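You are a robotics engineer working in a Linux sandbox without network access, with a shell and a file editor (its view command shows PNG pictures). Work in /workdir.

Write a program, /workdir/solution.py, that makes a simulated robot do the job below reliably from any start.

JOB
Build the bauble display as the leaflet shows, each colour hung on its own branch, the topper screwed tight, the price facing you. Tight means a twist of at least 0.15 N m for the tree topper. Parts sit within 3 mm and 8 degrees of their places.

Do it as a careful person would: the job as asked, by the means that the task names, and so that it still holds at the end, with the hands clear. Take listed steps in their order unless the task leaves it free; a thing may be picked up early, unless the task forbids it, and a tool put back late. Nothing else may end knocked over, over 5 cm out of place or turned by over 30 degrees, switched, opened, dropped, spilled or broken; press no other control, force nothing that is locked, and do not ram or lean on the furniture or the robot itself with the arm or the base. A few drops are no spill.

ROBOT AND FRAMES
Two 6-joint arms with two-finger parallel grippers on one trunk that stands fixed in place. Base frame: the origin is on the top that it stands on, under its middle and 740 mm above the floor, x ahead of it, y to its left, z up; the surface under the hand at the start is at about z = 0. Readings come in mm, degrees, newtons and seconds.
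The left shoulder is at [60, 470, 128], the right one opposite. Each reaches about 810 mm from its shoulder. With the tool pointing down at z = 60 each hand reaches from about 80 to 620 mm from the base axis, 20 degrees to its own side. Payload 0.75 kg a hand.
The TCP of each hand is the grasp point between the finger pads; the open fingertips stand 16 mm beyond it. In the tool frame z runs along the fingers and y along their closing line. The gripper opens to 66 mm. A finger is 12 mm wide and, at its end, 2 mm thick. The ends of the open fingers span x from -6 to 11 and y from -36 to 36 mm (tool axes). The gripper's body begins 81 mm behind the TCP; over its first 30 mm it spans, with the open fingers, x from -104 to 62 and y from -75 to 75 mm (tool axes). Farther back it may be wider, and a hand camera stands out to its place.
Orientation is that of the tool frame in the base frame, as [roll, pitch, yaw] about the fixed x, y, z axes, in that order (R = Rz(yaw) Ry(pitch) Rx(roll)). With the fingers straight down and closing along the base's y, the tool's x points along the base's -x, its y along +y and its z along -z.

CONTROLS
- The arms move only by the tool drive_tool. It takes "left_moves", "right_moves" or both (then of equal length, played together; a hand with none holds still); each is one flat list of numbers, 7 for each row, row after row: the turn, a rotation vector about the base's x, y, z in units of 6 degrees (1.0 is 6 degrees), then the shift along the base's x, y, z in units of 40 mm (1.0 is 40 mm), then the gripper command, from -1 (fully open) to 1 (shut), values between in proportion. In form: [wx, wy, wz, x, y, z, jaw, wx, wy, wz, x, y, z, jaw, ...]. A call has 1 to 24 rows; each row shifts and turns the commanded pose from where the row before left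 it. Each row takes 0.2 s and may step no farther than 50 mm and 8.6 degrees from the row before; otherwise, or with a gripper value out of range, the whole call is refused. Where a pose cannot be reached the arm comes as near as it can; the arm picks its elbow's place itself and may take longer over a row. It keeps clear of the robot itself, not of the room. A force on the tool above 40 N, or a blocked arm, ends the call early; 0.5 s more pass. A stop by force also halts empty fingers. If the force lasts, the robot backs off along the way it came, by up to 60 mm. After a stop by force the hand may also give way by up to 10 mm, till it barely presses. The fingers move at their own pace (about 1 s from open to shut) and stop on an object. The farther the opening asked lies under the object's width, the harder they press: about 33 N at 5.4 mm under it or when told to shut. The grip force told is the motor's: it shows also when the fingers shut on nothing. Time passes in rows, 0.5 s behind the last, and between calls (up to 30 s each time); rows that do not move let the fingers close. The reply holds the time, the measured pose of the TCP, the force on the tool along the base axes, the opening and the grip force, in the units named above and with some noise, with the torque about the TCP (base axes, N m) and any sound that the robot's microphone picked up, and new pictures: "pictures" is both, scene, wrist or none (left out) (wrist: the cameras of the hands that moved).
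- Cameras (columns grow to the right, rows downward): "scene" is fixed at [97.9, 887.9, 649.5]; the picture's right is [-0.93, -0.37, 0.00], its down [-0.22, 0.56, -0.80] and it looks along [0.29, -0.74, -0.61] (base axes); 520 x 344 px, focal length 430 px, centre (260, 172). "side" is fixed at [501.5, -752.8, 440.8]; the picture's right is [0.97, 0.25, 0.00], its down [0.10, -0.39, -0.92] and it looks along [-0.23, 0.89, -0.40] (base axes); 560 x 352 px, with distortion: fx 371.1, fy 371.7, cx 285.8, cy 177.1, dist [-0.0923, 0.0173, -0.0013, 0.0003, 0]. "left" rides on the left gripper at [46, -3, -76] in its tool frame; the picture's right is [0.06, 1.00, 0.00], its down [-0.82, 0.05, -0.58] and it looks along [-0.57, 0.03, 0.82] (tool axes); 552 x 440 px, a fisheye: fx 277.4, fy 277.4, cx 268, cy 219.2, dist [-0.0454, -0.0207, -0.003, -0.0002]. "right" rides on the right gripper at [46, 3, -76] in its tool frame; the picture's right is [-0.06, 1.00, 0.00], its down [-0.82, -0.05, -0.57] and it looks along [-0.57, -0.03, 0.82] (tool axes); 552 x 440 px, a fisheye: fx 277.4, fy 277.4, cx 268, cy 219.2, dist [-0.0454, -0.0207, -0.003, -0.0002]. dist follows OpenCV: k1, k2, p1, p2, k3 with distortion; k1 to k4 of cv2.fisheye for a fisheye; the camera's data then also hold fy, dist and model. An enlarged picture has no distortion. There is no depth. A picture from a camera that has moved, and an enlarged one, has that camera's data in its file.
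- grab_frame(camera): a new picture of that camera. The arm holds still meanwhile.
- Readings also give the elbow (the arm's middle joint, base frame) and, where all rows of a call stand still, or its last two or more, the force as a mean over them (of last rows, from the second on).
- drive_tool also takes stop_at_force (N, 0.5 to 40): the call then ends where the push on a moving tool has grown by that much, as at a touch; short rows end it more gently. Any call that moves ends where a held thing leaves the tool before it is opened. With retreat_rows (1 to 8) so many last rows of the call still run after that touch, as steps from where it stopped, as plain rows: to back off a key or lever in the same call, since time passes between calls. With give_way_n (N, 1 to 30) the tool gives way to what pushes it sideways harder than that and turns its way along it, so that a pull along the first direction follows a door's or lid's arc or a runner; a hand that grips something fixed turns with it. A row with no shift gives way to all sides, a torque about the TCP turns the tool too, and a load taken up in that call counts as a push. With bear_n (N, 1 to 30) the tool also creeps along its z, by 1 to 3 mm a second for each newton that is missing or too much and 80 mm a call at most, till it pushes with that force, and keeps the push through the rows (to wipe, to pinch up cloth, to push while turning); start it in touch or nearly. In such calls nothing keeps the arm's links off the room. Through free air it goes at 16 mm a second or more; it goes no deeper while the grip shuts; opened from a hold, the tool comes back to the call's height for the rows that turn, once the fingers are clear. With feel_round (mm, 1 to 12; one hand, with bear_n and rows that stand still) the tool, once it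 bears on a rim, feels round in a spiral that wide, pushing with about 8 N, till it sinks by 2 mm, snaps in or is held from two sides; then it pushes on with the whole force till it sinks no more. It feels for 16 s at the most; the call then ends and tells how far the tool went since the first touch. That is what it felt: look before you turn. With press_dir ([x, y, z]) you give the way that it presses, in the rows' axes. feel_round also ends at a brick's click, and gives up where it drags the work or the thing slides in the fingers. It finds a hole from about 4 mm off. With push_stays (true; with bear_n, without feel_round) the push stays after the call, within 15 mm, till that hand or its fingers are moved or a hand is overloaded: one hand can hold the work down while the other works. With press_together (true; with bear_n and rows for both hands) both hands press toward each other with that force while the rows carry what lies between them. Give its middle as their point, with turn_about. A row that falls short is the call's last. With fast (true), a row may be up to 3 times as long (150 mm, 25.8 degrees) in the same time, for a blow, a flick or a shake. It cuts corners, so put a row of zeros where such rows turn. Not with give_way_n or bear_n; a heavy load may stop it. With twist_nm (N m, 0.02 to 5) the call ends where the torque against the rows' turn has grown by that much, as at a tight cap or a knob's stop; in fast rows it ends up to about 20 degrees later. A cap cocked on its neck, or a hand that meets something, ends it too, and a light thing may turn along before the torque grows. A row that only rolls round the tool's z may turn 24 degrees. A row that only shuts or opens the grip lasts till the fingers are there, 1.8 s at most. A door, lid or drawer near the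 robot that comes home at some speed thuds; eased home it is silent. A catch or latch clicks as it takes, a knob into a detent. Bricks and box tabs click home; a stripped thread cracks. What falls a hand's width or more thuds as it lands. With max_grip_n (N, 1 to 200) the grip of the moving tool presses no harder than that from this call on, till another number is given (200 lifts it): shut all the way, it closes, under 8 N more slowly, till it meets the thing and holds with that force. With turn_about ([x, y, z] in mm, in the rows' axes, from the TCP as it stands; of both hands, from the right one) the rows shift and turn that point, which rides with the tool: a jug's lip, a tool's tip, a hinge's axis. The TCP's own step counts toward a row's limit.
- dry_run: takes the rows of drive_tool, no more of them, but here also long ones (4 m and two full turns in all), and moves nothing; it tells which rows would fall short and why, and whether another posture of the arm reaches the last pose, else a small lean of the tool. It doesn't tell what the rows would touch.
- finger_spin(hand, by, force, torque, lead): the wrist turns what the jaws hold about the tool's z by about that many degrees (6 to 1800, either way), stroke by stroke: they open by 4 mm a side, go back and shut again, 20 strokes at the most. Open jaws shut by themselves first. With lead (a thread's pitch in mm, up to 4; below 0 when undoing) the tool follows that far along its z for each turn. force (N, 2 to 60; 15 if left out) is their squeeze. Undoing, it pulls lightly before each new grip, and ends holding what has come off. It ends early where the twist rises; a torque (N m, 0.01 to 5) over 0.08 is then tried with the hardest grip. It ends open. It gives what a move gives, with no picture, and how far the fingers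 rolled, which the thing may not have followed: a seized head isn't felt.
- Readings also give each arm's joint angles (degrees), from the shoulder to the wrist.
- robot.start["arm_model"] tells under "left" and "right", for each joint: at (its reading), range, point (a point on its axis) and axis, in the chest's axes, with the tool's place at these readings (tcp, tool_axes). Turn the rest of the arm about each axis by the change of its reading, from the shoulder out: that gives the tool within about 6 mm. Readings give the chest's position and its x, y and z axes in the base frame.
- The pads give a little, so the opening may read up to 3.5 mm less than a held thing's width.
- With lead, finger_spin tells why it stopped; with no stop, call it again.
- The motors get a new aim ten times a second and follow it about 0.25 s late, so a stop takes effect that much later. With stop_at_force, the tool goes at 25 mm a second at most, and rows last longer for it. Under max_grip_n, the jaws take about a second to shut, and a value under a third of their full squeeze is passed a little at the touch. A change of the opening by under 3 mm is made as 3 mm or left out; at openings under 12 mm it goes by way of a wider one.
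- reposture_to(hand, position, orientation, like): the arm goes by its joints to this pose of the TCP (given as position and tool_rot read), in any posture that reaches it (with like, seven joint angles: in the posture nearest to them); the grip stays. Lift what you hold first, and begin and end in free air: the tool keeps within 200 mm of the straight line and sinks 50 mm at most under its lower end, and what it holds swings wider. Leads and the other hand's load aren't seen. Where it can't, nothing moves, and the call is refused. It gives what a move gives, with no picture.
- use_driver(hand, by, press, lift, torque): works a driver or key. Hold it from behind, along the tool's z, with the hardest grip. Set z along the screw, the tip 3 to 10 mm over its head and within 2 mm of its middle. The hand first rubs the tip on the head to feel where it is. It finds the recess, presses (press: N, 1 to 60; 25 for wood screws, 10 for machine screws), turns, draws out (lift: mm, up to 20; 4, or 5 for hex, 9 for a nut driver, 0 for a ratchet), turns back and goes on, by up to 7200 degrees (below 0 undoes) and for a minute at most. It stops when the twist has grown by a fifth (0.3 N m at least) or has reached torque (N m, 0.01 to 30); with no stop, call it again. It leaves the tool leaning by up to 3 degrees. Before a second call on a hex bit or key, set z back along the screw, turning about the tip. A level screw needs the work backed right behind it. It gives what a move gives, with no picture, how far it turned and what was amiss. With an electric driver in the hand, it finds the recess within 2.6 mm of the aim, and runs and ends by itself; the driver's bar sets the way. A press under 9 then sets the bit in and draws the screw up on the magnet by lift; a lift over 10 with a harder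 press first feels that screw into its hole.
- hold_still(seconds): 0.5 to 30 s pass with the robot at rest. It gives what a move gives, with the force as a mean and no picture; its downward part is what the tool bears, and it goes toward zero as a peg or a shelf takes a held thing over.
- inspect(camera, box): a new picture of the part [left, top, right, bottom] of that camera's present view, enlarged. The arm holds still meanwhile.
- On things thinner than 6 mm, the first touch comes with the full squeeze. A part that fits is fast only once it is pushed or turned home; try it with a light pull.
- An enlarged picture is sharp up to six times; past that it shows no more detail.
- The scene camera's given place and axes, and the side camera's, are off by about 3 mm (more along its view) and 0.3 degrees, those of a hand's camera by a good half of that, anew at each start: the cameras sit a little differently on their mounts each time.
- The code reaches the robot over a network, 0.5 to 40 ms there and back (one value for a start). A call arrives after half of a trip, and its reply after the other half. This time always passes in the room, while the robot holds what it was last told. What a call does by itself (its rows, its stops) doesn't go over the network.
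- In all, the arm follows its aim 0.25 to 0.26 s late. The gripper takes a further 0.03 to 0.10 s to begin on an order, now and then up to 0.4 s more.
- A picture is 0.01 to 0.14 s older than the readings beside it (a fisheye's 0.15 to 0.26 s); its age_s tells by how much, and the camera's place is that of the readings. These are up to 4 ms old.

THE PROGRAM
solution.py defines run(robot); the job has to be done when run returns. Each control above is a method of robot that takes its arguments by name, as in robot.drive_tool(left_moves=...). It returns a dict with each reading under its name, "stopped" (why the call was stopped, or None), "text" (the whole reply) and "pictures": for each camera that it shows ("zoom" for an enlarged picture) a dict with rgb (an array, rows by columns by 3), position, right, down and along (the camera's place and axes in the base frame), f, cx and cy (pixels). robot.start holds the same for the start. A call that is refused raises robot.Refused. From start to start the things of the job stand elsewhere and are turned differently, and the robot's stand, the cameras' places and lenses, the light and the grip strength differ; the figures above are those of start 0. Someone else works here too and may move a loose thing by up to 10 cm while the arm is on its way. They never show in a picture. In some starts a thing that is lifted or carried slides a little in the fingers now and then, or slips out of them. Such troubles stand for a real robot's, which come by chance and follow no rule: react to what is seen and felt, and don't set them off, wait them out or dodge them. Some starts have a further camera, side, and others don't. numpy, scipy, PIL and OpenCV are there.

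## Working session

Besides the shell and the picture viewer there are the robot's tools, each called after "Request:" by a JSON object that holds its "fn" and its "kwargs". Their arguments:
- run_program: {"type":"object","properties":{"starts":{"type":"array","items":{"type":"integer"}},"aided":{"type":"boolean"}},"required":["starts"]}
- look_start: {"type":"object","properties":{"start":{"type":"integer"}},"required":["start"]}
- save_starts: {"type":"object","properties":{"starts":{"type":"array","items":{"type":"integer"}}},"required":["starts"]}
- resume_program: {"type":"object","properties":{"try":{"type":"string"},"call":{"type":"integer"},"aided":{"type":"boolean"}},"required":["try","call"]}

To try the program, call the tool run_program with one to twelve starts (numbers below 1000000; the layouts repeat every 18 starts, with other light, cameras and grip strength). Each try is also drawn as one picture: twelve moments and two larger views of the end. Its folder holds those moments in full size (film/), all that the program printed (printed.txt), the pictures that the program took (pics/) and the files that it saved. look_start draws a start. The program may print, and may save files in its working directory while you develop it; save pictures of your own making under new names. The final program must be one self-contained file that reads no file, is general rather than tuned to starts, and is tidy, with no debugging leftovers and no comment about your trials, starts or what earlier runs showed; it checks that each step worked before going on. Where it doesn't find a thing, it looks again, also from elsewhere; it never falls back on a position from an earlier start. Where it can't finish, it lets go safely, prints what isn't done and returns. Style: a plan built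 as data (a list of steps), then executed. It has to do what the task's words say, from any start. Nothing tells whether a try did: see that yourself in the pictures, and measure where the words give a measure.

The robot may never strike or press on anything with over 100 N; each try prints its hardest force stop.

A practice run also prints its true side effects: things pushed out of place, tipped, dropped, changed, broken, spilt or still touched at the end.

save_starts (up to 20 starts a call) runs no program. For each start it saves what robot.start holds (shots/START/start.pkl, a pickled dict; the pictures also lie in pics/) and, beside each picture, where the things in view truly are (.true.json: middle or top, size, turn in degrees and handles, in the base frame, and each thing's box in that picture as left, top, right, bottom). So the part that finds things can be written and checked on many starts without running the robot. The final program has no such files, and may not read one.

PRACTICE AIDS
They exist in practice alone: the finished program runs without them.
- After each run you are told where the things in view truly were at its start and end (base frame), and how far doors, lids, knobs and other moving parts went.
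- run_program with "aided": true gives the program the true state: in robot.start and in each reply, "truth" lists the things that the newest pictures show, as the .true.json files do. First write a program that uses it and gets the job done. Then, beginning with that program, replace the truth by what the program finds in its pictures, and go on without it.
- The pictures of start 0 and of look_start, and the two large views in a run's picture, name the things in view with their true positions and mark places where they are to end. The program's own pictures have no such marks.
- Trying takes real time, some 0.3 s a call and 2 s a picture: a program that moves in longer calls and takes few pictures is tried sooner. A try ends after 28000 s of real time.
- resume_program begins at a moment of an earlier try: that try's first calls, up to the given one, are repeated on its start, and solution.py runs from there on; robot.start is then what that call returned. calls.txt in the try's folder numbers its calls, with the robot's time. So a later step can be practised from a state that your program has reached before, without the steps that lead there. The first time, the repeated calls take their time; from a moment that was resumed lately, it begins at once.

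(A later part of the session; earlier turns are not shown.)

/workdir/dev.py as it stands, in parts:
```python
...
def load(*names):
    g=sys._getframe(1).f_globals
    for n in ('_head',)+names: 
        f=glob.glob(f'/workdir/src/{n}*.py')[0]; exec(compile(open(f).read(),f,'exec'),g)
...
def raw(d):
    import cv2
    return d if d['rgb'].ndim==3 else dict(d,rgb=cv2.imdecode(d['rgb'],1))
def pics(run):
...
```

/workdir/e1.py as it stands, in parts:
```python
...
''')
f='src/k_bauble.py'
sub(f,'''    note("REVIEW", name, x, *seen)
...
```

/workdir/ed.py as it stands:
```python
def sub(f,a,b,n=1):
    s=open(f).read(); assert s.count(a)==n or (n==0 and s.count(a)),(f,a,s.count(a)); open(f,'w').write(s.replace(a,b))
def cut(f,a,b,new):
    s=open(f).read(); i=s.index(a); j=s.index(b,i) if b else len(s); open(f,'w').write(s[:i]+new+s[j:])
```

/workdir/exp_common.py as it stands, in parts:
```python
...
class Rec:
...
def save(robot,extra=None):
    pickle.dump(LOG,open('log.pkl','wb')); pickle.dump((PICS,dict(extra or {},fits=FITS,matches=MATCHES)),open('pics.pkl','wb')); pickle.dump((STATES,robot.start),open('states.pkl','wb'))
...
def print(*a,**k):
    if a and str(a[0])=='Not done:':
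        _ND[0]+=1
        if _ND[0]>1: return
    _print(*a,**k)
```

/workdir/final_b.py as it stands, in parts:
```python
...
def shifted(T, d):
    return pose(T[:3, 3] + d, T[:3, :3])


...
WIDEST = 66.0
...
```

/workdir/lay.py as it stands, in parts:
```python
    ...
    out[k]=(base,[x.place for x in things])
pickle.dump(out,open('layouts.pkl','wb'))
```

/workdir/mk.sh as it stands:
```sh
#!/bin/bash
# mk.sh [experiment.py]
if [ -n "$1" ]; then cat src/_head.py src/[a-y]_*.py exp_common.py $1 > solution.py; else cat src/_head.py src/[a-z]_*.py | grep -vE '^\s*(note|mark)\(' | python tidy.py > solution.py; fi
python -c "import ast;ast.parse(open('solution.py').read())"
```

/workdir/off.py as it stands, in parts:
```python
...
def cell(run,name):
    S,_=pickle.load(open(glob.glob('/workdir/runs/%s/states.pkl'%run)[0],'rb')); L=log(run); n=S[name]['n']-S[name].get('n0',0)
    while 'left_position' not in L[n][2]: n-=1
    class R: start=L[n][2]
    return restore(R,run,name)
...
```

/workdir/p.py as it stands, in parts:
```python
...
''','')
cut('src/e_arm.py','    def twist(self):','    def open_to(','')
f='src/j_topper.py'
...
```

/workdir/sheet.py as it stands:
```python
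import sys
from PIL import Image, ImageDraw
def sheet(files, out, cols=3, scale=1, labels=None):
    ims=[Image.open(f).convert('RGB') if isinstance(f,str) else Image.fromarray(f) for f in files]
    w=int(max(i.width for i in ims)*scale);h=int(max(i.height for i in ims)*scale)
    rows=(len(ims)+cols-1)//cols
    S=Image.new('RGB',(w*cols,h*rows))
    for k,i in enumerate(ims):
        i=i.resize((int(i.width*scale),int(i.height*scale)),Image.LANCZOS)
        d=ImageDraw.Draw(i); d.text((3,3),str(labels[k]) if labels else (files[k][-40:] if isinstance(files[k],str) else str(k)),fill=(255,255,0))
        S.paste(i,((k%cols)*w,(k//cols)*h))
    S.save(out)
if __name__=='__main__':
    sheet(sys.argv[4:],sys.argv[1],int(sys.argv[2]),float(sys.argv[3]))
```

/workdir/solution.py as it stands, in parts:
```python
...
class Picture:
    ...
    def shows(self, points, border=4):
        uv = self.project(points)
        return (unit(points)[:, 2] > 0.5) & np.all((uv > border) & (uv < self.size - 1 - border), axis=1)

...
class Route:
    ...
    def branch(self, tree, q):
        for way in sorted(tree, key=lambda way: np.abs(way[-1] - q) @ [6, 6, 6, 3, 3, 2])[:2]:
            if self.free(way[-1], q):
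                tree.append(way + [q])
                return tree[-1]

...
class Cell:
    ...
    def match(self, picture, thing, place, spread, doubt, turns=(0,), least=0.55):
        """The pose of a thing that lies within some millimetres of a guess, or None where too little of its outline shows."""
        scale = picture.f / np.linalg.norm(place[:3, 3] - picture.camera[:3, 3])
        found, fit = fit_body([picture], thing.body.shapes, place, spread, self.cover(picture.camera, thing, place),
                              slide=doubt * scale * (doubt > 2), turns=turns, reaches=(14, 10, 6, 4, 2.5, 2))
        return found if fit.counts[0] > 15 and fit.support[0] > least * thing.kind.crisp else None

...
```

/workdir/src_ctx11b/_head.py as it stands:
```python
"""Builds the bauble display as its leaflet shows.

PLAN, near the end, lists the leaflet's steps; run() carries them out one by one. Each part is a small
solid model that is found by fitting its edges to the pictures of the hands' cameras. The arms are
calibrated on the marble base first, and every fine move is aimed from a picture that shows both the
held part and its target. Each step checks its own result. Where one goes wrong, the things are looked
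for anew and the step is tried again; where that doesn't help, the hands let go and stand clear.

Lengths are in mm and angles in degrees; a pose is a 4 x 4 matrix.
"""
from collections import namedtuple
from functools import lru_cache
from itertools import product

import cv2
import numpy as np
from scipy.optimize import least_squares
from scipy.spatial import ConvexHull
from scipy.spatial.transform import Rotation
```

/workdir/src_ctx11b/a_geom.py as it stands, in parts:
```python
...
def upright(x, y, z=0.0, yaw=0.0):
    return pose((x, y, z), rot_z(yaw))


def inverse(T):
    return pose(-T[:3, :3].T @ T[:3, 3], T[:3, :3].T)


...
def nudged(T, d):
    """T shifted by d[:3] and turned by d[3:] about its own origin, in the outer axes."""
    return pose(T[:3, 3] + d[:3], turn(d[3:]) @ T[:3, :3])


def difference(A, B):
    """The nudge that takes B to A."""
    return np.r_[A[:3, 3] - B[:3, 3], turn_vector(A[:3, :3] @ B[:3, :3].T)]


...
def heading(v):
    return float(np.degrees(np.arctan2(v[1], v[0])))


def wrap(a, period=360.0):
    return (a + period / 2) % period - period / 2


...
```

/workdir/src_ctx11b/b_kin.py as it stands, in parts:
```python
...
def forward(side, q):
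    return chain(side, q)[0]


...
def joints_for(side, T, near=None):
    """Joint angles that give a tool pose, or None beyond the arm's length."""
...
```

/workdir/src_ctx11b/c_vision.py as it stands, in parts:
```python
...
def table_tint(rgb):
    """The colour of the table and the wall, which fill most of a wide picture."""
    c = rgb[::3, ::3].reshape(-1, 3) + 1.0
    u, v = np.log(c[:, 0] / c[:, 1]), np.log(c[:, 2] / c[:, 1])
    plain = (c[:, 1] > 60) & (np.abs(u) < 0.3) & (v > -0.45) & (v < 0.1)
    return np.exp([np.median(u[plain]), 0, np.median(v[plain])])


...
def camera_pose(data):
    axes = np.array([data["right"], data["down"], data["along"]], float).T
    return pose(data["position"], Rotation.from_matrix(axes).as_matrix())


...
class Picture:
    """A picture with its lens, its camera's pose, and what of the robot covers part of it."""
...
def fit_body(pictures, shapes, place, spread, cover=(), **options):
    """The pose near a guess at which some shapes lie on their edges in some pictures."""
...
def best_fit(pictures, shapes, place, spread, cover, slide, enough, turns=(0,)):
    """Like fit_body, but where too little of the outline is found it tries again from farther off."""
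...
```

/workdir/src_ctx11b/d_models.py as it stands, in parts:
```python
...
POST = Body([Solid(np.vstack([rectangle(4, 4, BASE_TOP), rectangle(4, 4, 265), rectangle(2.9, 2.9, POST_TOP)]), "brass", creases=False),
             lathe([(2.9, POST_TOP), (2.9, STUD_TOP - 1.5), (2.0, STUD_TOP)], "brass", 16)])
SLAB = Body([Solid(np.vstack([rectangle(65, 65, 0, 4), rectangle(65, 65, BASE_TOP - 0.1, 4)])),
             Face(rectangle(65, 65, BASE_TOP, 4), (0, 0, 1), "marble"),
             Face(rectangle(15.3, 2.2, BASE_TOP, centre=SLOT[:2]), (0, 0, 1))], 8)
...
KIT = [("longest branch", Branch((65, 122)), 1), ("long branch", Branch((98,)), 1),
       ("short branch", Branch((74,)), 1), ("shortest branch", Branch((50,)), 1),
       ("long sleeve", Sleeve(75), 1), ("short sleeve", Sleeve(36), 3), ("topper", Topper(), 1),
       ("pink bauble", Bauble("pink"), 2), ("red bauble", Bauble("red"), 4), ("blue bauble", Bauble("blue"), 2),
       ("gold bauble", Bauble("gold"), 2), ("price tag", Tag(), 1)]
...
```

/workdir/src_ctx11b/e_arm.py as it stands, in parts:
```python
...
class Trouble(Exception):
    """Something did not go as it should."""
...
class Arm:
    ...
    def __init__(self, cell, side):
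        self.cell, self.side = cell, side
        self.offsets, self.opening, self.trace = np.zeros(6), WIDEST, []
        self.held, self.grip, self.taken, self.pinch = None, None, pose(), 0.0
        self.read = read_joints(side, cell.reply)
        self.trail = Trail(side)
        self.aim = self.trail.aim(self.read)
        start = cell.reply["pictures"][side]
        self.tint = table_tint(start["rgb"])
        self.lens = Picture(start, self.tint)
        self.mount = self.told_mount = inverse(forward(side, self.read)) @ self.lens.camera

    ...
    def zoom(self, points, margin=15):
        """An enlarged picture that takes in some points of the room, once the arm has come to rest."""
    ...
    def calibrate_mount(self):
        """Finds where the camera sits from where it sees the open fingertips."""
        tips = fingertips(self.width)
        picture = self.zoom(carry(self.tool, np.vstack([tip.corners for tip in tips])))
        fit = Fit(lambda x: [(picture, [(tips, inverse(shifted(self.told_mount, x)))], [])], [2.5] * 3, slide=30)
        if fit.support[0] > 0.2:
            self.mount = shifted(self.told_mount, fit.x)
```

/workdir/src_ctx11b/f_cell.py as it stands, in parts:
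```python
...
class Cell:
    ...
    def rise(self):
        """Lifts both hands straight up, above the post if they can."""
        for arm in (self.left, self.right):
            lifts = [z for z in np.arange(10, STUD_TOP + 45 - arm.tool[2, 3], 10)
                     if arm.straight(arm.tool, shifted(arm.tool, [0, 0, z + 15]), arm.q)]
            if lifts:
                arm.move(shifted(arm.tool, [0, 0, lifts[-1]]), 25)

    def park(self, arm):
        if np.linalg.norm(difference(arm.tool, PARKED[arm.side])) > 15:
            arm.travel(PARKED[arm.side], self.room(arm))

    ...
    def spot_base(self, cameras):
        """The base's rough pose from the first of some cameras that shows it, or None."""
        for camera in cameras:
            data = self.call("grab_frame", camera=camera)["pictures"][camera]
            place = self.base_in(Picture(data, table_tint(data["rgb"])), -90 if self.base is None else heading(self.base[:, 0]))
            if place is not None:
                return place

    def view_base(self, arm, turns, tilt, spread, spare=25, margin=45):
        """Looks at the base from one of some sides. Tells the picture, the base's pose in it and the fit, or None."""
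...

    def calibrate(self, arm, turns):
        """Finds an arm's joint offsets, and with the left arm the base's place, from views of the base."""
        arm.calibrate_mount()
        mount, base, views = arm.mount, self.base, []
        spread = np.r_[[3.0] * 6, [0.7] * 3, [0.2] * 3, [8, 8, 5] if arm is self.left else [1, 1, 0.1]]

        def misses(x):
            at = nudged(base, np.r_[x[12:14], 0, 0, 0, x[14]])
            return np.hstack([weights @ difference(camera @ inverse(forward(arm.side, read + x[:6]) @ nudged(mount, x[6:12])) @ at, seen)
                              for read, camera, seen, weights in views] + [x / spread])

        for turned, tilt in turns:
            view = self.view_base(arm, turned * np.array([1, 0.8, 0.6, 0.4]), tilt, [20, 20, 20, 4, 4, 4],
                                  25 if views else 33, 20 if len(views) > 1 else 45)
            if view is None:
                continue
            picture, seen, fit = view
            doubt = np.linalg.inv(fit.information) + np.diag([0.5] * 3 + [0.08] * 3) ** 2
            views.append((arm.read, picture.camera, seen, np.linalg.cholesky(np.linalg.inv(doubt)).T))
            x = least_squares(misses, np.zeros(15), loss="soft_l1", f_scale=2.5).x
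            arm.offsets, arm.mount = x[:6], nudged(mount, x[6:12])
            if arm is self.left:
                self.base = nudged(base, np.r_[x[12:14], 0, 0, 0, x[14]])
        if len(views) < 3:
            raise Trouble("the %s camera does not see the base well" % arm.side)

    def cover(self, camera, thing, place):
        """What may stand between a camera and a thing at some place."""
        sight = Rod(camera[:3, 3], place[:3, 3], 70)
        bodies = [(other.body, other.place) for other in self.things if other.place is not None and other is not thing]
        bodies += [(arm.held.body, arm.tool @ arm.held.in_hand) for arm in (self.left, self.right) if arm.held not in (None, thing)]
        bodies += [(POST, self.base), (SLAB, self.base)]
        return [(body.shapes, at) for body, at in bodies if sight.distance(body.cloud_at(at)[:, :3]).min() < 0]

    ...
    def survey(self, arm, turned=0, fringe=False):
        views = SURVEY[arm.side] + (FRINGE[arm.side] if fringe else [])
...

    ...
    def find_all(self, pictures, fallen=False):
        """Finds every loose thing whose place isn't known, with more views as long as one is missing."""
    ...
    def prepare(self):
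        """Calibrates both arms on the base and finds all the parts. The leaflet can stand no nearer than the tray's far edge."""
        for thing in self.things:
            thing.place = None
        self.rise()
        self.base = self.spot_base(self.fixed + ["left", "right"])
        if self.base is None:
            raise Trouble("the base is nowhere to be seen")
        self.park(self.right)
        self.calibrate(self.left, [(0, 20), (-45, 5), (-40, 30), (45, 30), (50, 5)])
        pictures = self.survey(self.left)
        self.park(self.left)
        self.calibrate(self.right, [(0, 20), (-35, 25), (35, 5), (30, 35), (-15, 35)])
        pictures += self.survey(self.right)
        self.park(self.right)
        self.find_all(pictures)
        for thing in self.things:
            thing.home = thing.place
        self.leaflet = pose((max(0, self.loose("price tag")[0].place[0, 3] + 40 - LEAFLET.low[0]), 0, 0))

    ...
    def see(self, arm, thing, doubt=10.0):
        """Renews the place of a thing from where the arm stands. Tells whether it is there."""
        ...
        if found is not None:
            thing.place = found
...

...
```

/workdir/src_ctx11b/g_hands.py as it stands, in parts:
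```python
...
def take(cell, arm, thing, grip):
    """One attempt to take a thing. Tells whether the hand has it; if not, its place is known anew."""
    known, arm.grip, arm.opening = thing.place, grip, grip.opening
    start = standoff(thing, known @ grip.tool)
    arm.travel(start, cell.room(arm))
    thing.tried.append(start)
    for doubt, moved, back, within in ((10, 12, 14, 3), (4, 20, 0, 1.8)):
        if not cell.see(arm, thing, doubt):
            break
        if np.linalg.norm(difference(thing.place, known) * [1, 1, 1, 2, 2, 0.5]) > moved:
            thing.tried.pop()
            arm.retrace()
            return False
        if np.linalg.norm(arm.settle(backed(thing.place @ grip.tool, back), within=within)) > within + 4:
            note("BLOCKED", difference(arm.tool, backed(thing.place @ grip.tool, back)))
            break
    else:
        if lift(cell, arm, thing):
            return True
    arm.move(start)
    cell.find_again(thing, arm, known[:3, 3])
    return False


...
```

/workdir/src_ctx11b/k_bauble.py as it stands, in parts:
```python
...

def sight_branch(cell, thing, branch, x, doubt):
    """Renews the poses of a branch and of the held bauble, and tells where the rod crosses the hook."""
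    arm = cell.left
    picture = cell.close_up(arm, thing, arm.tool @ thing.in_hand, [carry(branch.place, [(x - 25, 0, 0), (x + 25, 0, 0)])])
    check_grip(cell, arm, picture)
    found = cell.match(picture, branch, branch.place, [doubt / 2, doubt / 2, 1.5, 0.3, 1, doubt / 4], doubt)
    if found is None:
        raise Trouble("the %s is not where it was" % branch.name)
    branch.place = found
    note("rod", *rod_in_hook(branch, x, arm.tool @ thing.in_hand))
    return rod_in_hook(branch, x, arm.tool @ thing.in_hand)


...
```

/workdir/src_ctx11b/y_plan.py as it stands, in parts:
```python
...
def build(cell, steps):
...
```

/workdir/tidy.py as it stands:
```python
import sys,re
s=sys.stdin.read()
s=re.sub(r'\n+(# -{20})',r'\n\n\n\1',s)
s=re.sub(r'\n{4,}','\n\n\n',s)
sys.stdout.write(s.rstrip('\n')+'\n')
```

```bash
cd /workdir && export OMP_NUM_THREADS=1 OPENBLAS_NUM_THREADS=1; cat > ps.py <<'E'
# ps.py RUN first count [step]: sheet of the try's own pictures
import sys,glob,os,cv2,numpy as np
from sheet import sheet
run,first,count=sys.argv[1],int(sys.argv[2]),int(sys.argv[3]); step=int(sys.argv[4]) if len(sys.argv)>4 else 1
fs=sorted(glob.glob(f'runs/{run}/pics/*.png'),key=lambda f:int(os.path.basename(f).split('_')[0]))
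fs=[f for f in fs if int(os.path.basename(f).split('_')[0])>=first][::step][:count] if first>=0 else fs[first:][::step][:count]
ims=[cv2.resize(np.clip(cv2.imread(f)[:,:,::-1]*1.25,0,255).astype(np.uint8),(552,552)) for f in fs]
sheet(ims,'v/a.png',int(os.environ.get('C',4)),float(os.environ.get('S',0.5)),[os.path.basename(f)[:-4] for f in fs])
E
python ps.py 051_start4728 352 12
```

```text
(no output)
```

View /workdir/v/a.png

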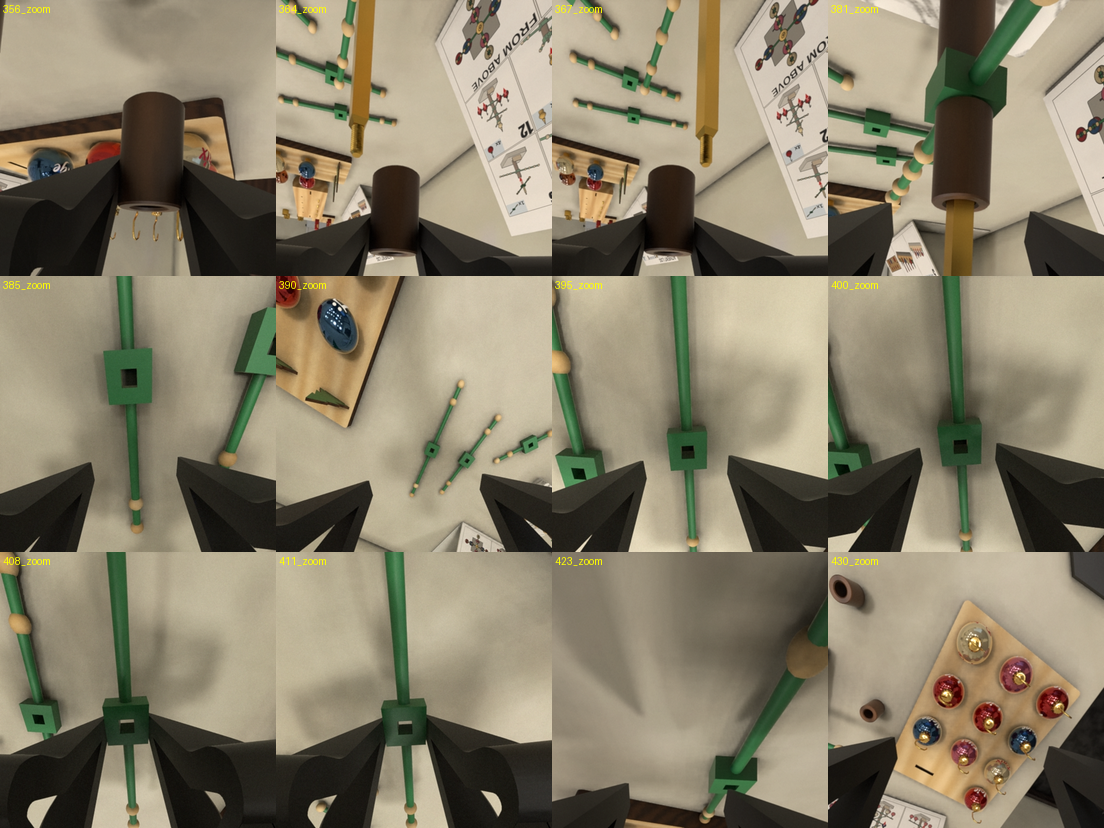

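```bash
cd /workdir && export OMP_NUM_THREADS=1 OPENBLAS_NUM_THREADS=1; cat > t81.py <<'E'
from dev import *
import json,cv2
load('a_','b_','c_','d_')
d='runs/051_start4728/pics/'
fs=sorted(glob.glob(d+'*zoom.png'),key=lambda f:int(os.path.basename(f).split('_')[0]))
def pic(f,tint):
    j=json.load(open(f[:-4]+'.json')); j['rgb']=cv2.imread(f)[:,:,::-1]; return Picture(j,tint)
tint=table_tint(cv2.imread(d+'000_left.png')[:,:,::-1])
k=KIT[1][1]; true=upright(326,-210,7,-62); n=0
for f in fs:
    t=int(os.path.basename(f).split('_')[0]); j=json.load(open(f[:-4]+'.json'))
    if t>415 and np.linalg.norm(np.array(j['position'])-true[:3,3])<200:
        p=pic(f,tint); pl,fit=best_fit([p],k.body.shapes,true,[10,10,5,1,1,10],[],80,0.9,range(-20,21,4))
        print(t,np.array(j['position']),np.array(j['along']),pl[:3,3],round(heading(pl[:,0]),1),np.round(fit.support,2)); n+=1
        if n>9: break
E
python t81.py
```

```text
423 [ 219.2 -107.8   62.7] [ 0.47 -0.88 -0.1 ] [ 317.12 -219.75    4.68] -62.7 [0.77]
480 [ 219.8 -106.6   59.8] [ 0.47 -0.87 -0.11] [ 317.17 -219.76    4.56] -62.7 [0.77]
534 [ 219.8 -106.8   62.1] [ 0.47 -0.88 -0.11] [ 317.23 -219.82    5.  ] -62.7 [0.76]
589 [ 221.7 -106.8   61.2] [ 0.47 -0.87 -0.11] [ 317.31 -219.8     4.75] -62.7 [0.78]
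644 [ 220.  -106.5   60.5] [ 0.48 -0.87 -0.11] [ 317.22 -219.76    4.85] -62.7 [0.76]
697 [ 219.6 -106.1   61.4] [ 0.47 -0.87 -0.11] [ 317.17 -219.7     4.88] -62.7 [0.78]
758 [ 219.8 -104.8   59.5] [ 0.47 -0.87 -0.11] [ 317.53 -219.87    4.62] -62.8 [0.78]
812 [ 220.3 -105.4   59.5] [ 0.47 -0.88 -0.11] [ 317.31 -219.88    4.74] -62.9 [0.8]
867 [ 219.2 -107.6   62.7] [ 0.47 -0.87 -0.11] [ 317.25 -219.75    4.86] -62.7 [0.82]
921 [ 221.2 -105.7   58.2] [ 0.47 -0.87 -0.1 ] [ 316.92 -220.1     4.74] -62.9 [0.81]
```

```bash
cd /workdir && cat upto.py && cat > prep.py <<'E'
def run(robot):
    robot=Rec(robot)
    try: build(Cell(robot),[])
    finally: save(robot)
E
./mk.sh prep.py
```

```text
def run(robot):
    robot=Rec(robot)
    try: del PLAN[1:]; build(Cell(robot),list(PLAN))
    except Exception: print(traceback.format_exc()[-700:])
    finally: save(robot)
```

Request:
{"fn": "run_program", "kwargs": {"starts": [4728]}}

```text
start 4728: the program ran to its end; ended at 120 s after 85 calls; force stops 0; side effects: none; picture: runs/052_start4728/film.png
truly, at the start (base frame, mm): marble base middle [406.0, 134.0, 141.0], turned -90.0 degrees; long sleeve middle [496.0, -17.0, 38.0], turned -103.0 degrees; longest branch middle [479.0, -240.0, 7.0], turned -6.0 degrees; hooked bauble middle [276.0, 478.0, 47.0], turned -97.0 degrees; hooked bauble middle [328.0, 411.0, 47.0], turned -97.0 degrees; hooked bauble middle [321.0, 351.0, 47.0], turned -97.0 degrees; hooked bauble middle [454.0, 455.0, 47.0], turned -97.0 degrees; short sleeve middle [236.0, 263.0, 18.0], turned -82.0 degrees; long branch middle [426.0, -165.0, 7.0], turned 10.0 degrees; hooked bauble middle [261.0, 359.0, 47.0], turned -97.0 degrees; hooked bauble middle [395.0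, 463.0, 47.0], turned -97.0 degrees; short sleeve middle [277.0, 218.0, 18.0], turned -85.0 degrees; short branch middle [403.0, -95.0, 7.0], turned 2.0 degrees; hooked bauble middle [335.0, 470.0, 47.0], turned -97.0 degrees; hooked bauble middle [380.0, 344.0, 47.0], turned -97.0 degrees; short sleeve middle [387.0, 268.0, 18.0], turned -101.0 degrees
truly, at the end (base frame, mm): marble base middle [406.0, 134.0, 141.0], turned -90.0 degrees; long sleeve middle [496.0, -17.0, 38.0], turned -103.0 degrees; longest branch middle [479.0, -240.0, 7.0], turned -6.0 degrees; hooked bauble middle [276.0, 478.0, 47.0], turned -97.0 degrees; hooked bauble middle [328.0, 411.0, 47.0], turned -97.0 degrees; hooked bauble middle [321.0, 351.0, 47.0], turned -97.0 degrees; hooked bauble middle [454.0, 455.0, 47.0], turned -97.0 degrees; short sleeve middle [236.0, 263.0, 18.0], turned -82.0 degrees; long branch middle [426.0, -165.0, 7.0], turned 10.0 degrees; hooked bauble middle [261.0, 359.0, 47.0], turned -97.0 degrees; hooked bauble middle [395.0, 463.0, 47.0], turned -97.0 degrees; short sleeve middle [277.0, 218.0, 18.0], turned -85.0 degrees; short branch middle [403.0, -95.0, 7.0], turned 2.0 degrees; hooked bauble middle [335.0, 470.0, 47.0], turned -97.0 degrees; hooked bauble middle [380.0, 344.0, 47.0], turned -97.0 degrees; short sleeve middle [387.0, 268.0, 18.0], turned -101.0 degrees
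```

```bash
cd /workdir && cp final_b.py solution.py; export OMP_NUM_THREADS=1 OPENBLAS_NUM_THREADS=1; cat runs/052_start4728/notes.txt | cut -c1-90; cat > t82.py <<'E'
from dev import *
load('a_','b_','c_','d_')
for r in sorted(glob.glob('runs/%s*'%sys.argv[1])):
    S=pickle.load(open(r+'/states.pkl','rb'))[0]['ready']
    print(r[-4:],S['base'][:2,3].round(),*[S['arms'][a]['offsets'].round(1) for a in ('left','right')])
    if len(sys.argv)>2: print(*[x[0][:3,3].round() for x in S['things'][:9]])
E
python t82.py 052 1; python t82.py 049
```

```text
2 base in sup 0.85/130 [425.2 147.7] -90.7
8 view base pic4 sup 0.98/290 [-2.0 -9.9 2.6 0.4 -2.5 2.8]
11 view base pic5 sup 0.97/372 [1.9 -1.0 -1.9 0.8 -0.0 0.3]
14 view base pic6 sup 0.95/374 [0.3 0.3 1.2 -0.1 0.3 0.0]
17 view base pic7 sup 0.93/385 [-0.1 0.1 -0.5 0.1 -0.3 -0.2]
20 view base pic8 sup 0.92/471 [1.0 -0.3 -0.2 0.0 -0.3 0.0]
44 view base pic16 sup 0.95/305 [-14.5 -11.0 1.6 1.8 2.2 -7.1]
47 view base pic17 sup 0.93/288 [-0.7 0.7 -7.2 0.1 -0.3 -0.4]
50 view base pic18 sup 0.97/378 [7.3 -1.7 12.6 1.9 -2.1 -0.4]
53 view base pic19 sup 0.95/347 [-5.2 4.9 6.2 0.4 -1.2 -1.7]
85 == mark ready
4728 [419. 148.] [ 3.6 -0.  -0.3 -2.6  1.5  2.4] [ 1.9  0.5 -0.3 -1.3 -0.1 -5.2]
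[ 476. -226.    7.] [ 420. -152.    7.] [396. -81.   6.] [333.  -4.   7.] [516.   2.  36.] [285. 227.  18.] [395. 280.  18.] [257. 228.  17.] [201. 103.  -0.]
3204 [374. 145.] [-3.3  0.3 -0.2  4.4 -3.3 -1.2] [-1.1 -0.2  0.2  0.3  2.2 -1.6]
3314 [397. 163.] [ 0.2  0.2 -0.1  0.2 -0.4 -1.2] [-1.1  0.  -0.6  2.6  0.8  1.2]
3423 [404. 161.] [ 0.8 -0.1  0.   0.3 -2.5 -6.1] [ 2.1  1.3 -1.  -6.7 -0.6 -3.6]
3533 [382. 133.] [-0.2 -0.  -0.2 -1.6 -1.  -0.7] [ 0.1 -0.1  0.2 -0.2 -0.5  0.5]
3643 [372. 111.] [ 1.5  0.1 -0.1 -1.3  0.4 -0.8] [ 0.   0.7 -0.9 -0.3 -0.2  1.3]
3754 [371. 156.] [ 1.4 -0.2  0.1 -2.2  0.   0.8] [ 0.5  0.   0.  -0.9 -1.6  3.7]
3863 [355. 150.] [-0.8  0.1 -0.3 -0.1 -2.  -3.1] [ 1.2 -0.4  0.2 -2.2 -3.5  0.2]
3973 [407. 137.] [-0.7  0.3 -0.5  0.3 -0.4  0.8] [-0.8 -0.2  0.5  1.4  0.4  1.1]
4069 [356. 118.] [-0.2  0.   0.  -2.3 -2.5  4.9] [-1.2 -0.8  0.9  2.2 -0.2 -0.4]
4180 [423. 132.] [ 2.2 -0.1 -0.  -5.3 -0.4 -0.9] [-0.1  0.1 -0.2  0.  -1.2  2.1]
4293 [348. 137.] [ 0.5 -0.1 -0.1 -0.4  3.4  2.9] [ 2.5 -0.3 -0.1 -3.5 -1.3  6.9]
4408 [374. 154.] [ 1.5  0.2 -0.2 -1.5  2.5 -0.8] [ 0.9  0.3 -0.3 -2.4  0.3  1.7]
```

```bash
cd /workdir && export OMP_NUM_THREADS=1 OPENBLAS_NUM_THREADS=1
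cat > t83.py <<'E'
from dev import *
load('a_','b_','c_','d_')
out={}
for r in sorted(glob.glob('runs/049*')+glob.glob('runs/052*')+glob.glob('runs/040*')):
    run=r[5:]
    try: S=pickle.load(open(r+'/states.pkl','rb'))[0]['ready']; P,X=pics(run)
    except Exception as e: print(run,'skip'); continue
    L=open(r+'/notes.txt').read().split('== mark')[0].split('\n'); views={'left':[],'right':[]}
    w=[l for l in L if 'base in' in l][-1]; rough=upright(*map(float,w.split('[')[1].split(']')[0].split()),0,float(w.split()[-1]))
    rough=upright(*rough[:2,3],0,heading(S['base'][:,0])+wrap(heading(rough[:,0])-heading(S['base'][:,0]),90))
    for l in L:
        if 'view base' not in l: continue
        i=int(l.split('pic')[1].split()[0]); side=P.raw[i][4][1]; A=S['arms'][side]; p=P[i]
        read=joints_for(side,camera_pose(P.raw[i][0])@inverse(A['told_mount'])); p.camera=forward(side,read+A['offsets'])@A['mount']
        seen,fit=fit_body([p],SLAB.shapes+POST.shapes,S['base'],[20,20,20,4,4,4],slide=70,turns=range(-6,7,3),reaches=(14,10,6,4,2.5,2))
        if fit.support[0]>0.55: views[side].append((read,p.camera,seen,np.linalg.inv(fit.information)))
    out[run]=(S,rough,views)
pickle.dump(out,open('views.pkl','wb')); print(len(out))
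E
timeout 560 python t83.py; cat > t84.py <<'E'
from dev import *
load('a_','b_','c_','d_')
LAY=pickle.load(open('layouts.pkl','rb')); res={}
for run,(S,rough,views) in pickle.load(open('views.pkl','rb')).items():
    true=LAY[int(run.split('start')[1])%18][0]
    spread=np.r_[12,12,5,np.tile(np.repeat([3.0,0.7,0.2],[6,3,3]),2)]
    def misses(x):
        at=nudged(rough,np.r_[x[:2],0,0,0,x[2]])
        return np.hstack([np.linalg.cholesky(np.linalg.inv(c+np.diag([.5]*3+[.08]*3)**2)).T@difference(cam@inverse(forward(s,read+y[:6])@nudged(S['arms'][s]['mount'],y[6:]))@at,seen) for s,y in zip(('left','right'),x[3:].reshape(2,12)) for read,cam,seen,c in views[s]]+[x/spread])
    r=least_squares(misses,np.zeros(27),loss='soft_l1',f_scale=2.5); x=r.x; at=nudged(rough,np.r_[x[:2],0,0,0,x[2]]); res[run]=x
    f=lambda T:'%5.1f %5.1f %4.1f'%tuple(difference(T,true)[[0,1,5]])
    print(run[-4:],'rough',f(rough),'| old',f(S['base']),'| joint',f(at),'| rms %.1f'%r.fun[:-27].std())
pickle.dump(res,open('joint.pkl','wb'))
E
python t84.py
```

```text
040_start3009 skip
24
1801 rough   3.5   1.5 -0.6 | old   7.7  -3.9 -0.5 | joint   7.0  -3.9 -0.7 | rms 0.5
1912 rough  -1.0  -0.1 -0.3 | old   1.5  -4.5 -0.1 | joint   2.9  -2.6 -0.0 | rms 0.4
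2023 rough   5.4 -10.6 -0.2 | old  -1.0  -3.0 -0.5 | joint   0.2  -1.8 -0.2 | rms 0.3
2133 rough   6.2  -0.5 -1.3 | old  -2.2   5.4  1.2 | joint  -5.0   2.7  0.6 | rms 0.6
2248 rough   2.4  -1.0  0.9 | old  -1.9   1.5  1.3 | joint  -5.5  -0.3  0.8 | rms 0.6
2357 rough  -8.2  -3.6 -0.7 | old  -8.0  -2.5 -0.7 | joint  -3.8   1.9  0.0 | rms 0.5
2454 rough   2.1   3.1 -0.5 | old   2.9   1.0  0.7 | joint   1.8   0.1  0.5 | rms 0.4
2564 rough  -7.5   4.1 -0.7 | old  -0.1  -3.1 -0.9 | joint   1.4  -2.4 -0.6 | rms 0.3
2676 rough   7.0   0.9 -0.4 | old   2.5   2.3  1.4 | joint  -2.0  -2.3  0.6 | rms 0.6
2786 rough   3.4   5.5 -0.8 | old   4.4   4.3  0.2 | joint   1.3   0.9 -0.2 | rms 0.3
2895 rough   2.6   1.8 -0.6 | old  -0.9   4.2  0.7 | joint  -4.4   1.6  0.1 | rms 0.5
3204 rough  -5.4  -6.7 -0.8 | old   1.2  -8.7 -1.8 | joint   4.5  -6.5 -1.3 | rms 0.8
3314 rough  -2.2   7.5  0.0 | old   3.9   1.6  0.3 | joint   1.9  -0.4 -0.1 | rms 0.7
3423 rough   6.8  13.6 -0.3 | old  13.7   5.4  1.4 | joint   7.6  -2.1  0.2 | rms 0.6
3533 rough  -0.9  -4.5 -0.4 | old   0.1  -5.2 -0.8 | joint   3.3  -1.7 -0.3 | rms 0.5
3643 rough   7.9   4.9 -0.5 | old   6.2   4.4  0.7 | joint   1.1  -0.4  0.0 | rms 0.5
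3754 rough   4.0   2.5 -0.7 | old   3.0   0.8  1.1 | joint   0.8  -1.1  0.7 | rms 0.4
3863 rough  -0.1  -0.6 -0.7 | old   4.6  -4.3 -1.3 | joint   8.8  -0.5 -0.6 | rms 0.6
3973 rough  -3.9  -0.4 -1.0 | old   0.7  -3.9 -0.9 | joint   2.3  -2.5 -0.6 | rms 0.3
4069 rough  -2.1  -0.6 -1.8 | old   3.0  -6.8 -1.1 | joint   5.4  -4.1 -0.8 | rms 0.6
4180 rough   3.6   2.9 -1.7 | old   5.1  -1.9  0.4 | joint   4.4  -2.2  0.1 | rms 0.4
4293 rough  -1.4  -5.7  0.5 | old  -7.9   1.3  0.1 | joint  -6.2   2.3  0.3 | rms 0.8
4408 rough  -0.8   5.9 -0.2 | old  -0.8   3.2  1.6 | joint  -4.5  -0.3  0.9 | rms 0.6
4728 rough  19.2  13.7 -0.7 | old  13.1  13.7  3.1 | joint  -0.8  -1.1  0.6 | rms 0.5
```

```bash
cd /workdir && export OMP_NUM_THREADS=1 OPENBLAS_NUM_THREADS=1; python - <<'E'
from ed import *
cut('src/f_cell.py','    def calibrate(self, arm, turns):','    def cover(','''    def calibrate(self, arm, turns, rough):
        """Has an arm look at the base from some sides, with some tilts."""
        arm.calibrate_mount()
        for turned, tilt in turns:
            view = self.view_base(arm, turned * np.array([1, 0.8, 0.6, 0.4]), tilt, [20, 20, 20, 4, 4, 4],
                                  25 if arm.views else 33, 20 if len(arm.views) > 1 else 45)
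            if view is None:
                continue
            picture, seen, fit = view
            doubt = np.linalg.inv(fit.information) + np.diag([0.5] * 3 + [0.08] * 3) ** 2
            arm.views.append((arm.read, picture.camera, seen, np.linalg.cholesky(np.linalg.inv(doubt)).T))
            self.adjust(rough)
        if len(arm.views) < 3:
            raise Trouble("the %s camera does not see the base well" % arm.side)

    def adjust(self, rough):
        """Finds the base's place near a rough one, and both arms' joint offsets and camera mounts, from all their views."""
        spread = np.r_[12, 12, 5, np.tile(np.repeat([3.0, 0.7, 0.2], [6, 3, 3]), 2)]

        def adopt(x):
            self.base = nudged(rough, np.r_[x[:2], 0, 0, 0, x[2]])
            for arm, part in zip((self.left, self.right), np.split(x[3:].copy(), 2)):
                arm.offsets, arm.mount = part[:6], nudged(arm.seen_mount, part[6:])

        def misses(x):
            adopt(x)
            return np.hstack([self.left.misses(self.base), self.right.misses(self.base), x / spread])

        adopt(least_squares(misses, np.zeros(len(spread)), loss="soft_l1", f_scale=2.5).x)

''')
cut('src/f_cell.py','        self.rise()\n        self.base = self.spot_base','        self.find_all(pictures)','''        self.left.views, self.right.views = [], []
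        self.rise()
        self.base = rough = self.spot_base(self.fixed + ["left", "right"])
        if rough is None:
            raise Trouble("the base is nowhere to be seen")
        self.park(self.right)
        self.calibrate(self.left, [(0, 20), (-45, 5), (-40, 30), (45, 30), (50, 5)], rough)
        self.park(self.left)
        self.calibrate(self.right, [(0, 20), (-35, 25), (35, 5), (30, 35), (-15, 35)], rough)
        pictures = []
        for arm in (self.right, self.left):
            pictures += self.survey(arm)
            self.park(arm)
''')
sub('src/e_arm.py','self.mount = self.told_mount = inverse','self.mount = self.seen_mount = self.told_mount = inverse')
sub('src/e_arm.py','self.offsets, self.opening, self.trace = np.zeros(6), WIDEST, []','self.offsets, self.views, self.opening, self.trace = np.zeros(6), [], WIDEST, []')
sub('src/e_arm.py','''            self.mount = shifted(self.told_mount, fit.x)
''','''            self.mount = self.seen_mount = shifted(self.told_mount, fit.x)

    def misses(self, base):
        """How far, in units of their doubt, the arm's views of the base lie from a place of it."""
        return np.ravel([weights @ difference(camera @ inverse(forward(self.side, read + self.offsets) @ self.mount) @ base, seen)
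                         for read, camera, seen, weights in self.views])
''')
sub('src/g_hands.py','in ((10, 12, 14, 3), (4, 20, 0, 1.8)):','in ((min(24, 3 + 7 * len(thing.tried)), 12, 14, 3), (4, 20, 0, 1.8)):')
E
./mk.sh && python lint.py; cp final_b.py solution.py; grep -n "grab_frame" runs/051_start4616/calls.txt runs/051_start5258/calls.txt
```

```text
unused def run
unused in hides {'eye', 'margin'}
unused in cloud {'spacing'}
attrs never read set()
undefined set()
lines 2318 longest 140 over 140: 0
runs/051_start4616/calls.txt:2:2 1.0 s grab_frame
runs/051_start4616/calls.txt:778:778 1191.2 s grab_frame
runs/051_start4616/calls.txt:1034:1034 1502.0 s grab_frame
runs/051_start4616/calls.txt:1067:1067 1537.5 s grab_frame
runs/051_start5258/calls.txt:2:2 1.7 s grab_frame
runs/051_start5258/calls.txt:131:131 182.5 s grab_frame
runs/051_start5258/calls.txt:271:271 383.4 s grab_frame
runs/051_start5258/calls.txt:864:864 1319.4 s grab_frame
```

```bash
cd /workdir && export OMP_NUM_THREADS=1 OPENBLAS_NUM_THREADS=1; C=6 S=0.36 python ps.py 051_start4616 1482 18 && cp v/a.png v/b.png; C=6 S=0.36 python ps.py 051_start5258 158 6; python -c "
import cv2,numpy as np
cv2.imwrite('v/a.png',np.vstack([cv2.imread('v/b.png'),cv2.imread('v/a.png')]))"
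```

```text
(no output)
```

View /workdir/v/a.png

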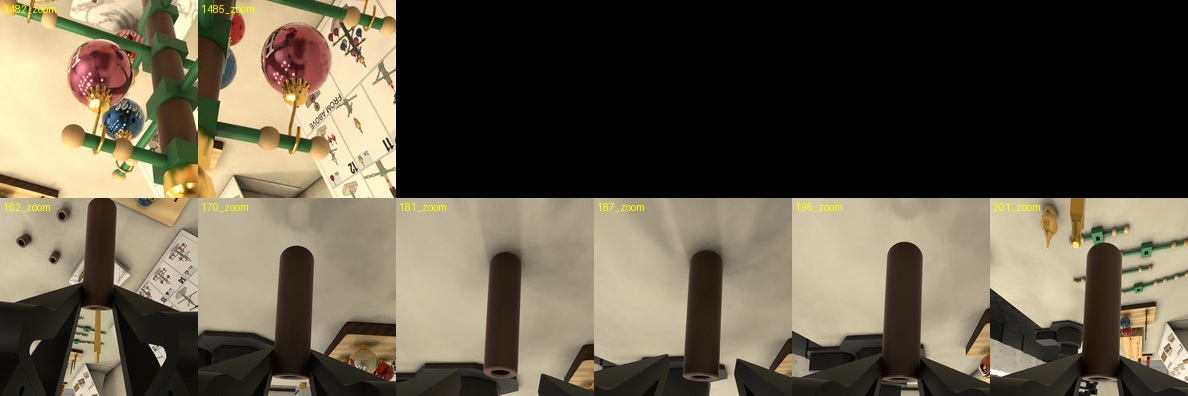

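```bash
cd /workdir && export OMP_NUM_THREADS=1 OPENBLAS_NUM_THREADS=1; cat > pt.py <<'E'
# pt.py RUN:k ... : the pictures just before the k-th fixed-camera frame
import sys,glob,os,cv2,numpy as np
from sheet import sheet
N=int(os.environ.get('N',3)); out=[]
for a in sys.argv[1:]:
    run,k=a.split(':'); fs=sorted(glob.glob(f'runs/{run}/pics/*.png'),key=lambda f:int(os.path.basename(f).split('_')[0]))
    ix=[i for i,f in enumerate(fs) if 'zoom' not in f and '/000_' not in f][int(k)]; out+=fs[ix-N:ix]
sheet([cv2.resize(cv2.imread(f)[:,:,::-1].copy(),(552,552)) for f in out],'v/a.png',int(os.environ.get('C',4)),float(os.environ.get('S',0.5)),[f.split('start')[1][:5]+os.path.basename(f)[:-9] for f in out])
E
N=2 C=3 S=0.6 python pt.py 051_start4616:2 051_start4616:3 051_start5258:1
```

```text
(no output)
```

View /workdir/v/a.png

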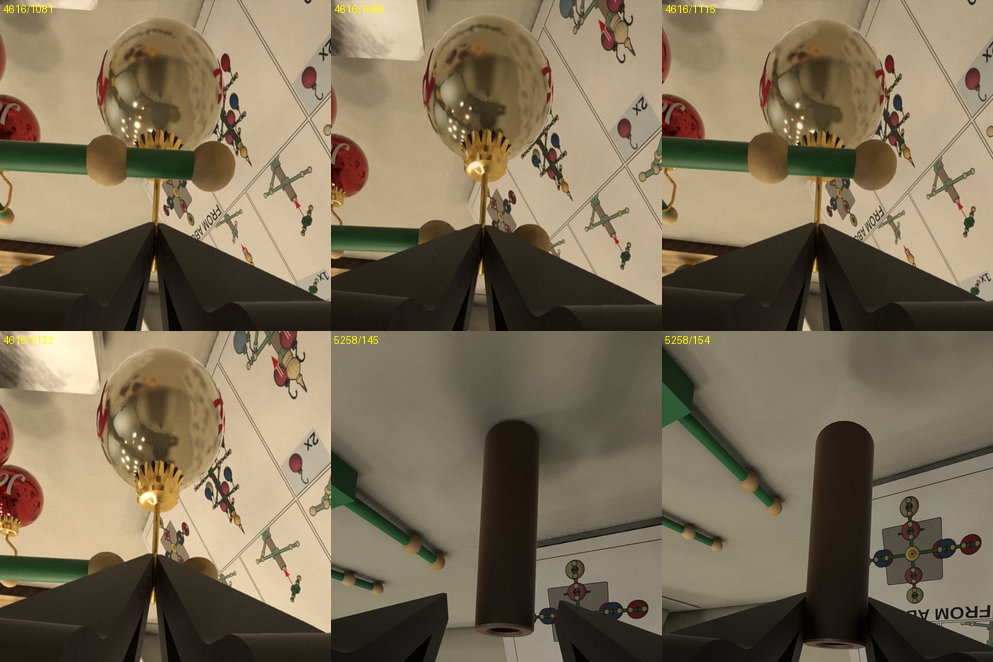

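```bash
cd /workdir && python - <<'E'
import glob,re,numpy as np
R=[]
for f in glob.glob('runs/049*/notes.txt'):
    L=open(f).read().split('\n')
    for a,b in zip(L,L[1:]):
        if ' rod ' in b:
            z=float(b.split()[-1].strip(']')); m=re.search(r'match (\w+) branch pic(\d+) sup ([\d.]+)/(\d+) (.*)',a)
            if z>43: R.append((float(m[3]),int(m[4]),m[1],f[14:18],m[2],z,m[5]))
R.sort(); print(len(R),np.percentile([r[0] for r in R],[0,5,25,50,75]),np.percentile([r[1] for r in R],[0,5,50]),np.percentile([r[5] for r in R],[0,5,50,95,100]))
for r in R[:5]: print(r)
D=np.array([[float(v) for v in r[6].strip('[]').split()] for r in R]); print(D.std(0).round(2),np.abs(D).max(0))
E
```

```text
120 [0.9  0.92 0.95 0.97 0.98] [ 78.   85.9 115. ] [43.1   43.2   44.45  48.515 50.8  ]
(0.9, 155, 'shortest', '4293', '185', 43.4, '[-0.5 -2.3 2.3 0.0 0.0 -3.3]')
(0.9, 166, 'shortest', '4069', '208', 44.5, '[0.3 0.1 -0.2 0.0 -0.0 0.0]')
(0.91, 110, 'shortest', '4408', '186', 46.5, '[0.1 -0.2 0.2 0.0 0.2 -0.0]')
(0.92, 114, 'short', '3973', '187', 43.9, '[-0.2 0.2 0.4 0.0 0.0 -0.1]')
(0.92, 121, 'short', '3973', '186', 43.3, '[-0.0 -0.3 0.0 0.0 0.0 -0.1]')
[0.21 0.27 0.3  0.03 0.09 0.31] [0.6 2.3 2.3 0.1 0.4 3.3]
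```

```bash
cd /workdir && export OMP_NUM_THREADS=1 OPENBLAS_NUM_THREADS=1; python - <<'E'
from ed import *
sub('src/k_bauble.py','''def sight_branch(''','''def find_branch(cell, picture, branch, doubt):
    """Renews the place of a fitted branch from a picture, looking farther off if need be. Tells whether it shows."""
    for far in (doubt, doubt + 6):
        found = cell.match(picture, branch, branch.place, [far / 2, far / 2, 1.5, 0.3, 1, far / 4], far)
        if found is not None:
            branch.place = found
            return True
    return False


def sight_branch(''')
sub('src/k_bauble.py','''    found = cell.match(picture, branch, branch.place, [doubt / 2, doubt / 2, 1.5, 0.3, 1, doubt / 4], doubt)
    if found is None:
        raise Trouble("the %s is not where it was" % branch.name)
    branch.place = found
''','''    if not find_branch(cell, picture, branch, doubt):
        raise Trouble("the %s is not where it was" % branch.name)
''')
sub('src/k_bauble.py','''    found = cell.match(picture, branch, branch.place, [doubt / 2, doubt / 2, 1.5, 0.3, 1, doubt / 4], doubt)
    if found is None:
        return None
    branch.place = found
''','''    if not find_branch(cell, picture, branch, doubt):
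        return None
''')
E
./mk.sh && python lint.py && cp solution.py final_c.py; cp -r src src_ctx11c; ./mk.sh full.py
```

```text
unused def run
unused in hides {'eye', 'margin'}
unused in cloud {'spacing'}
attrs never read set()
undefined set()
lines 2324 longest 140 over 140: 0
```

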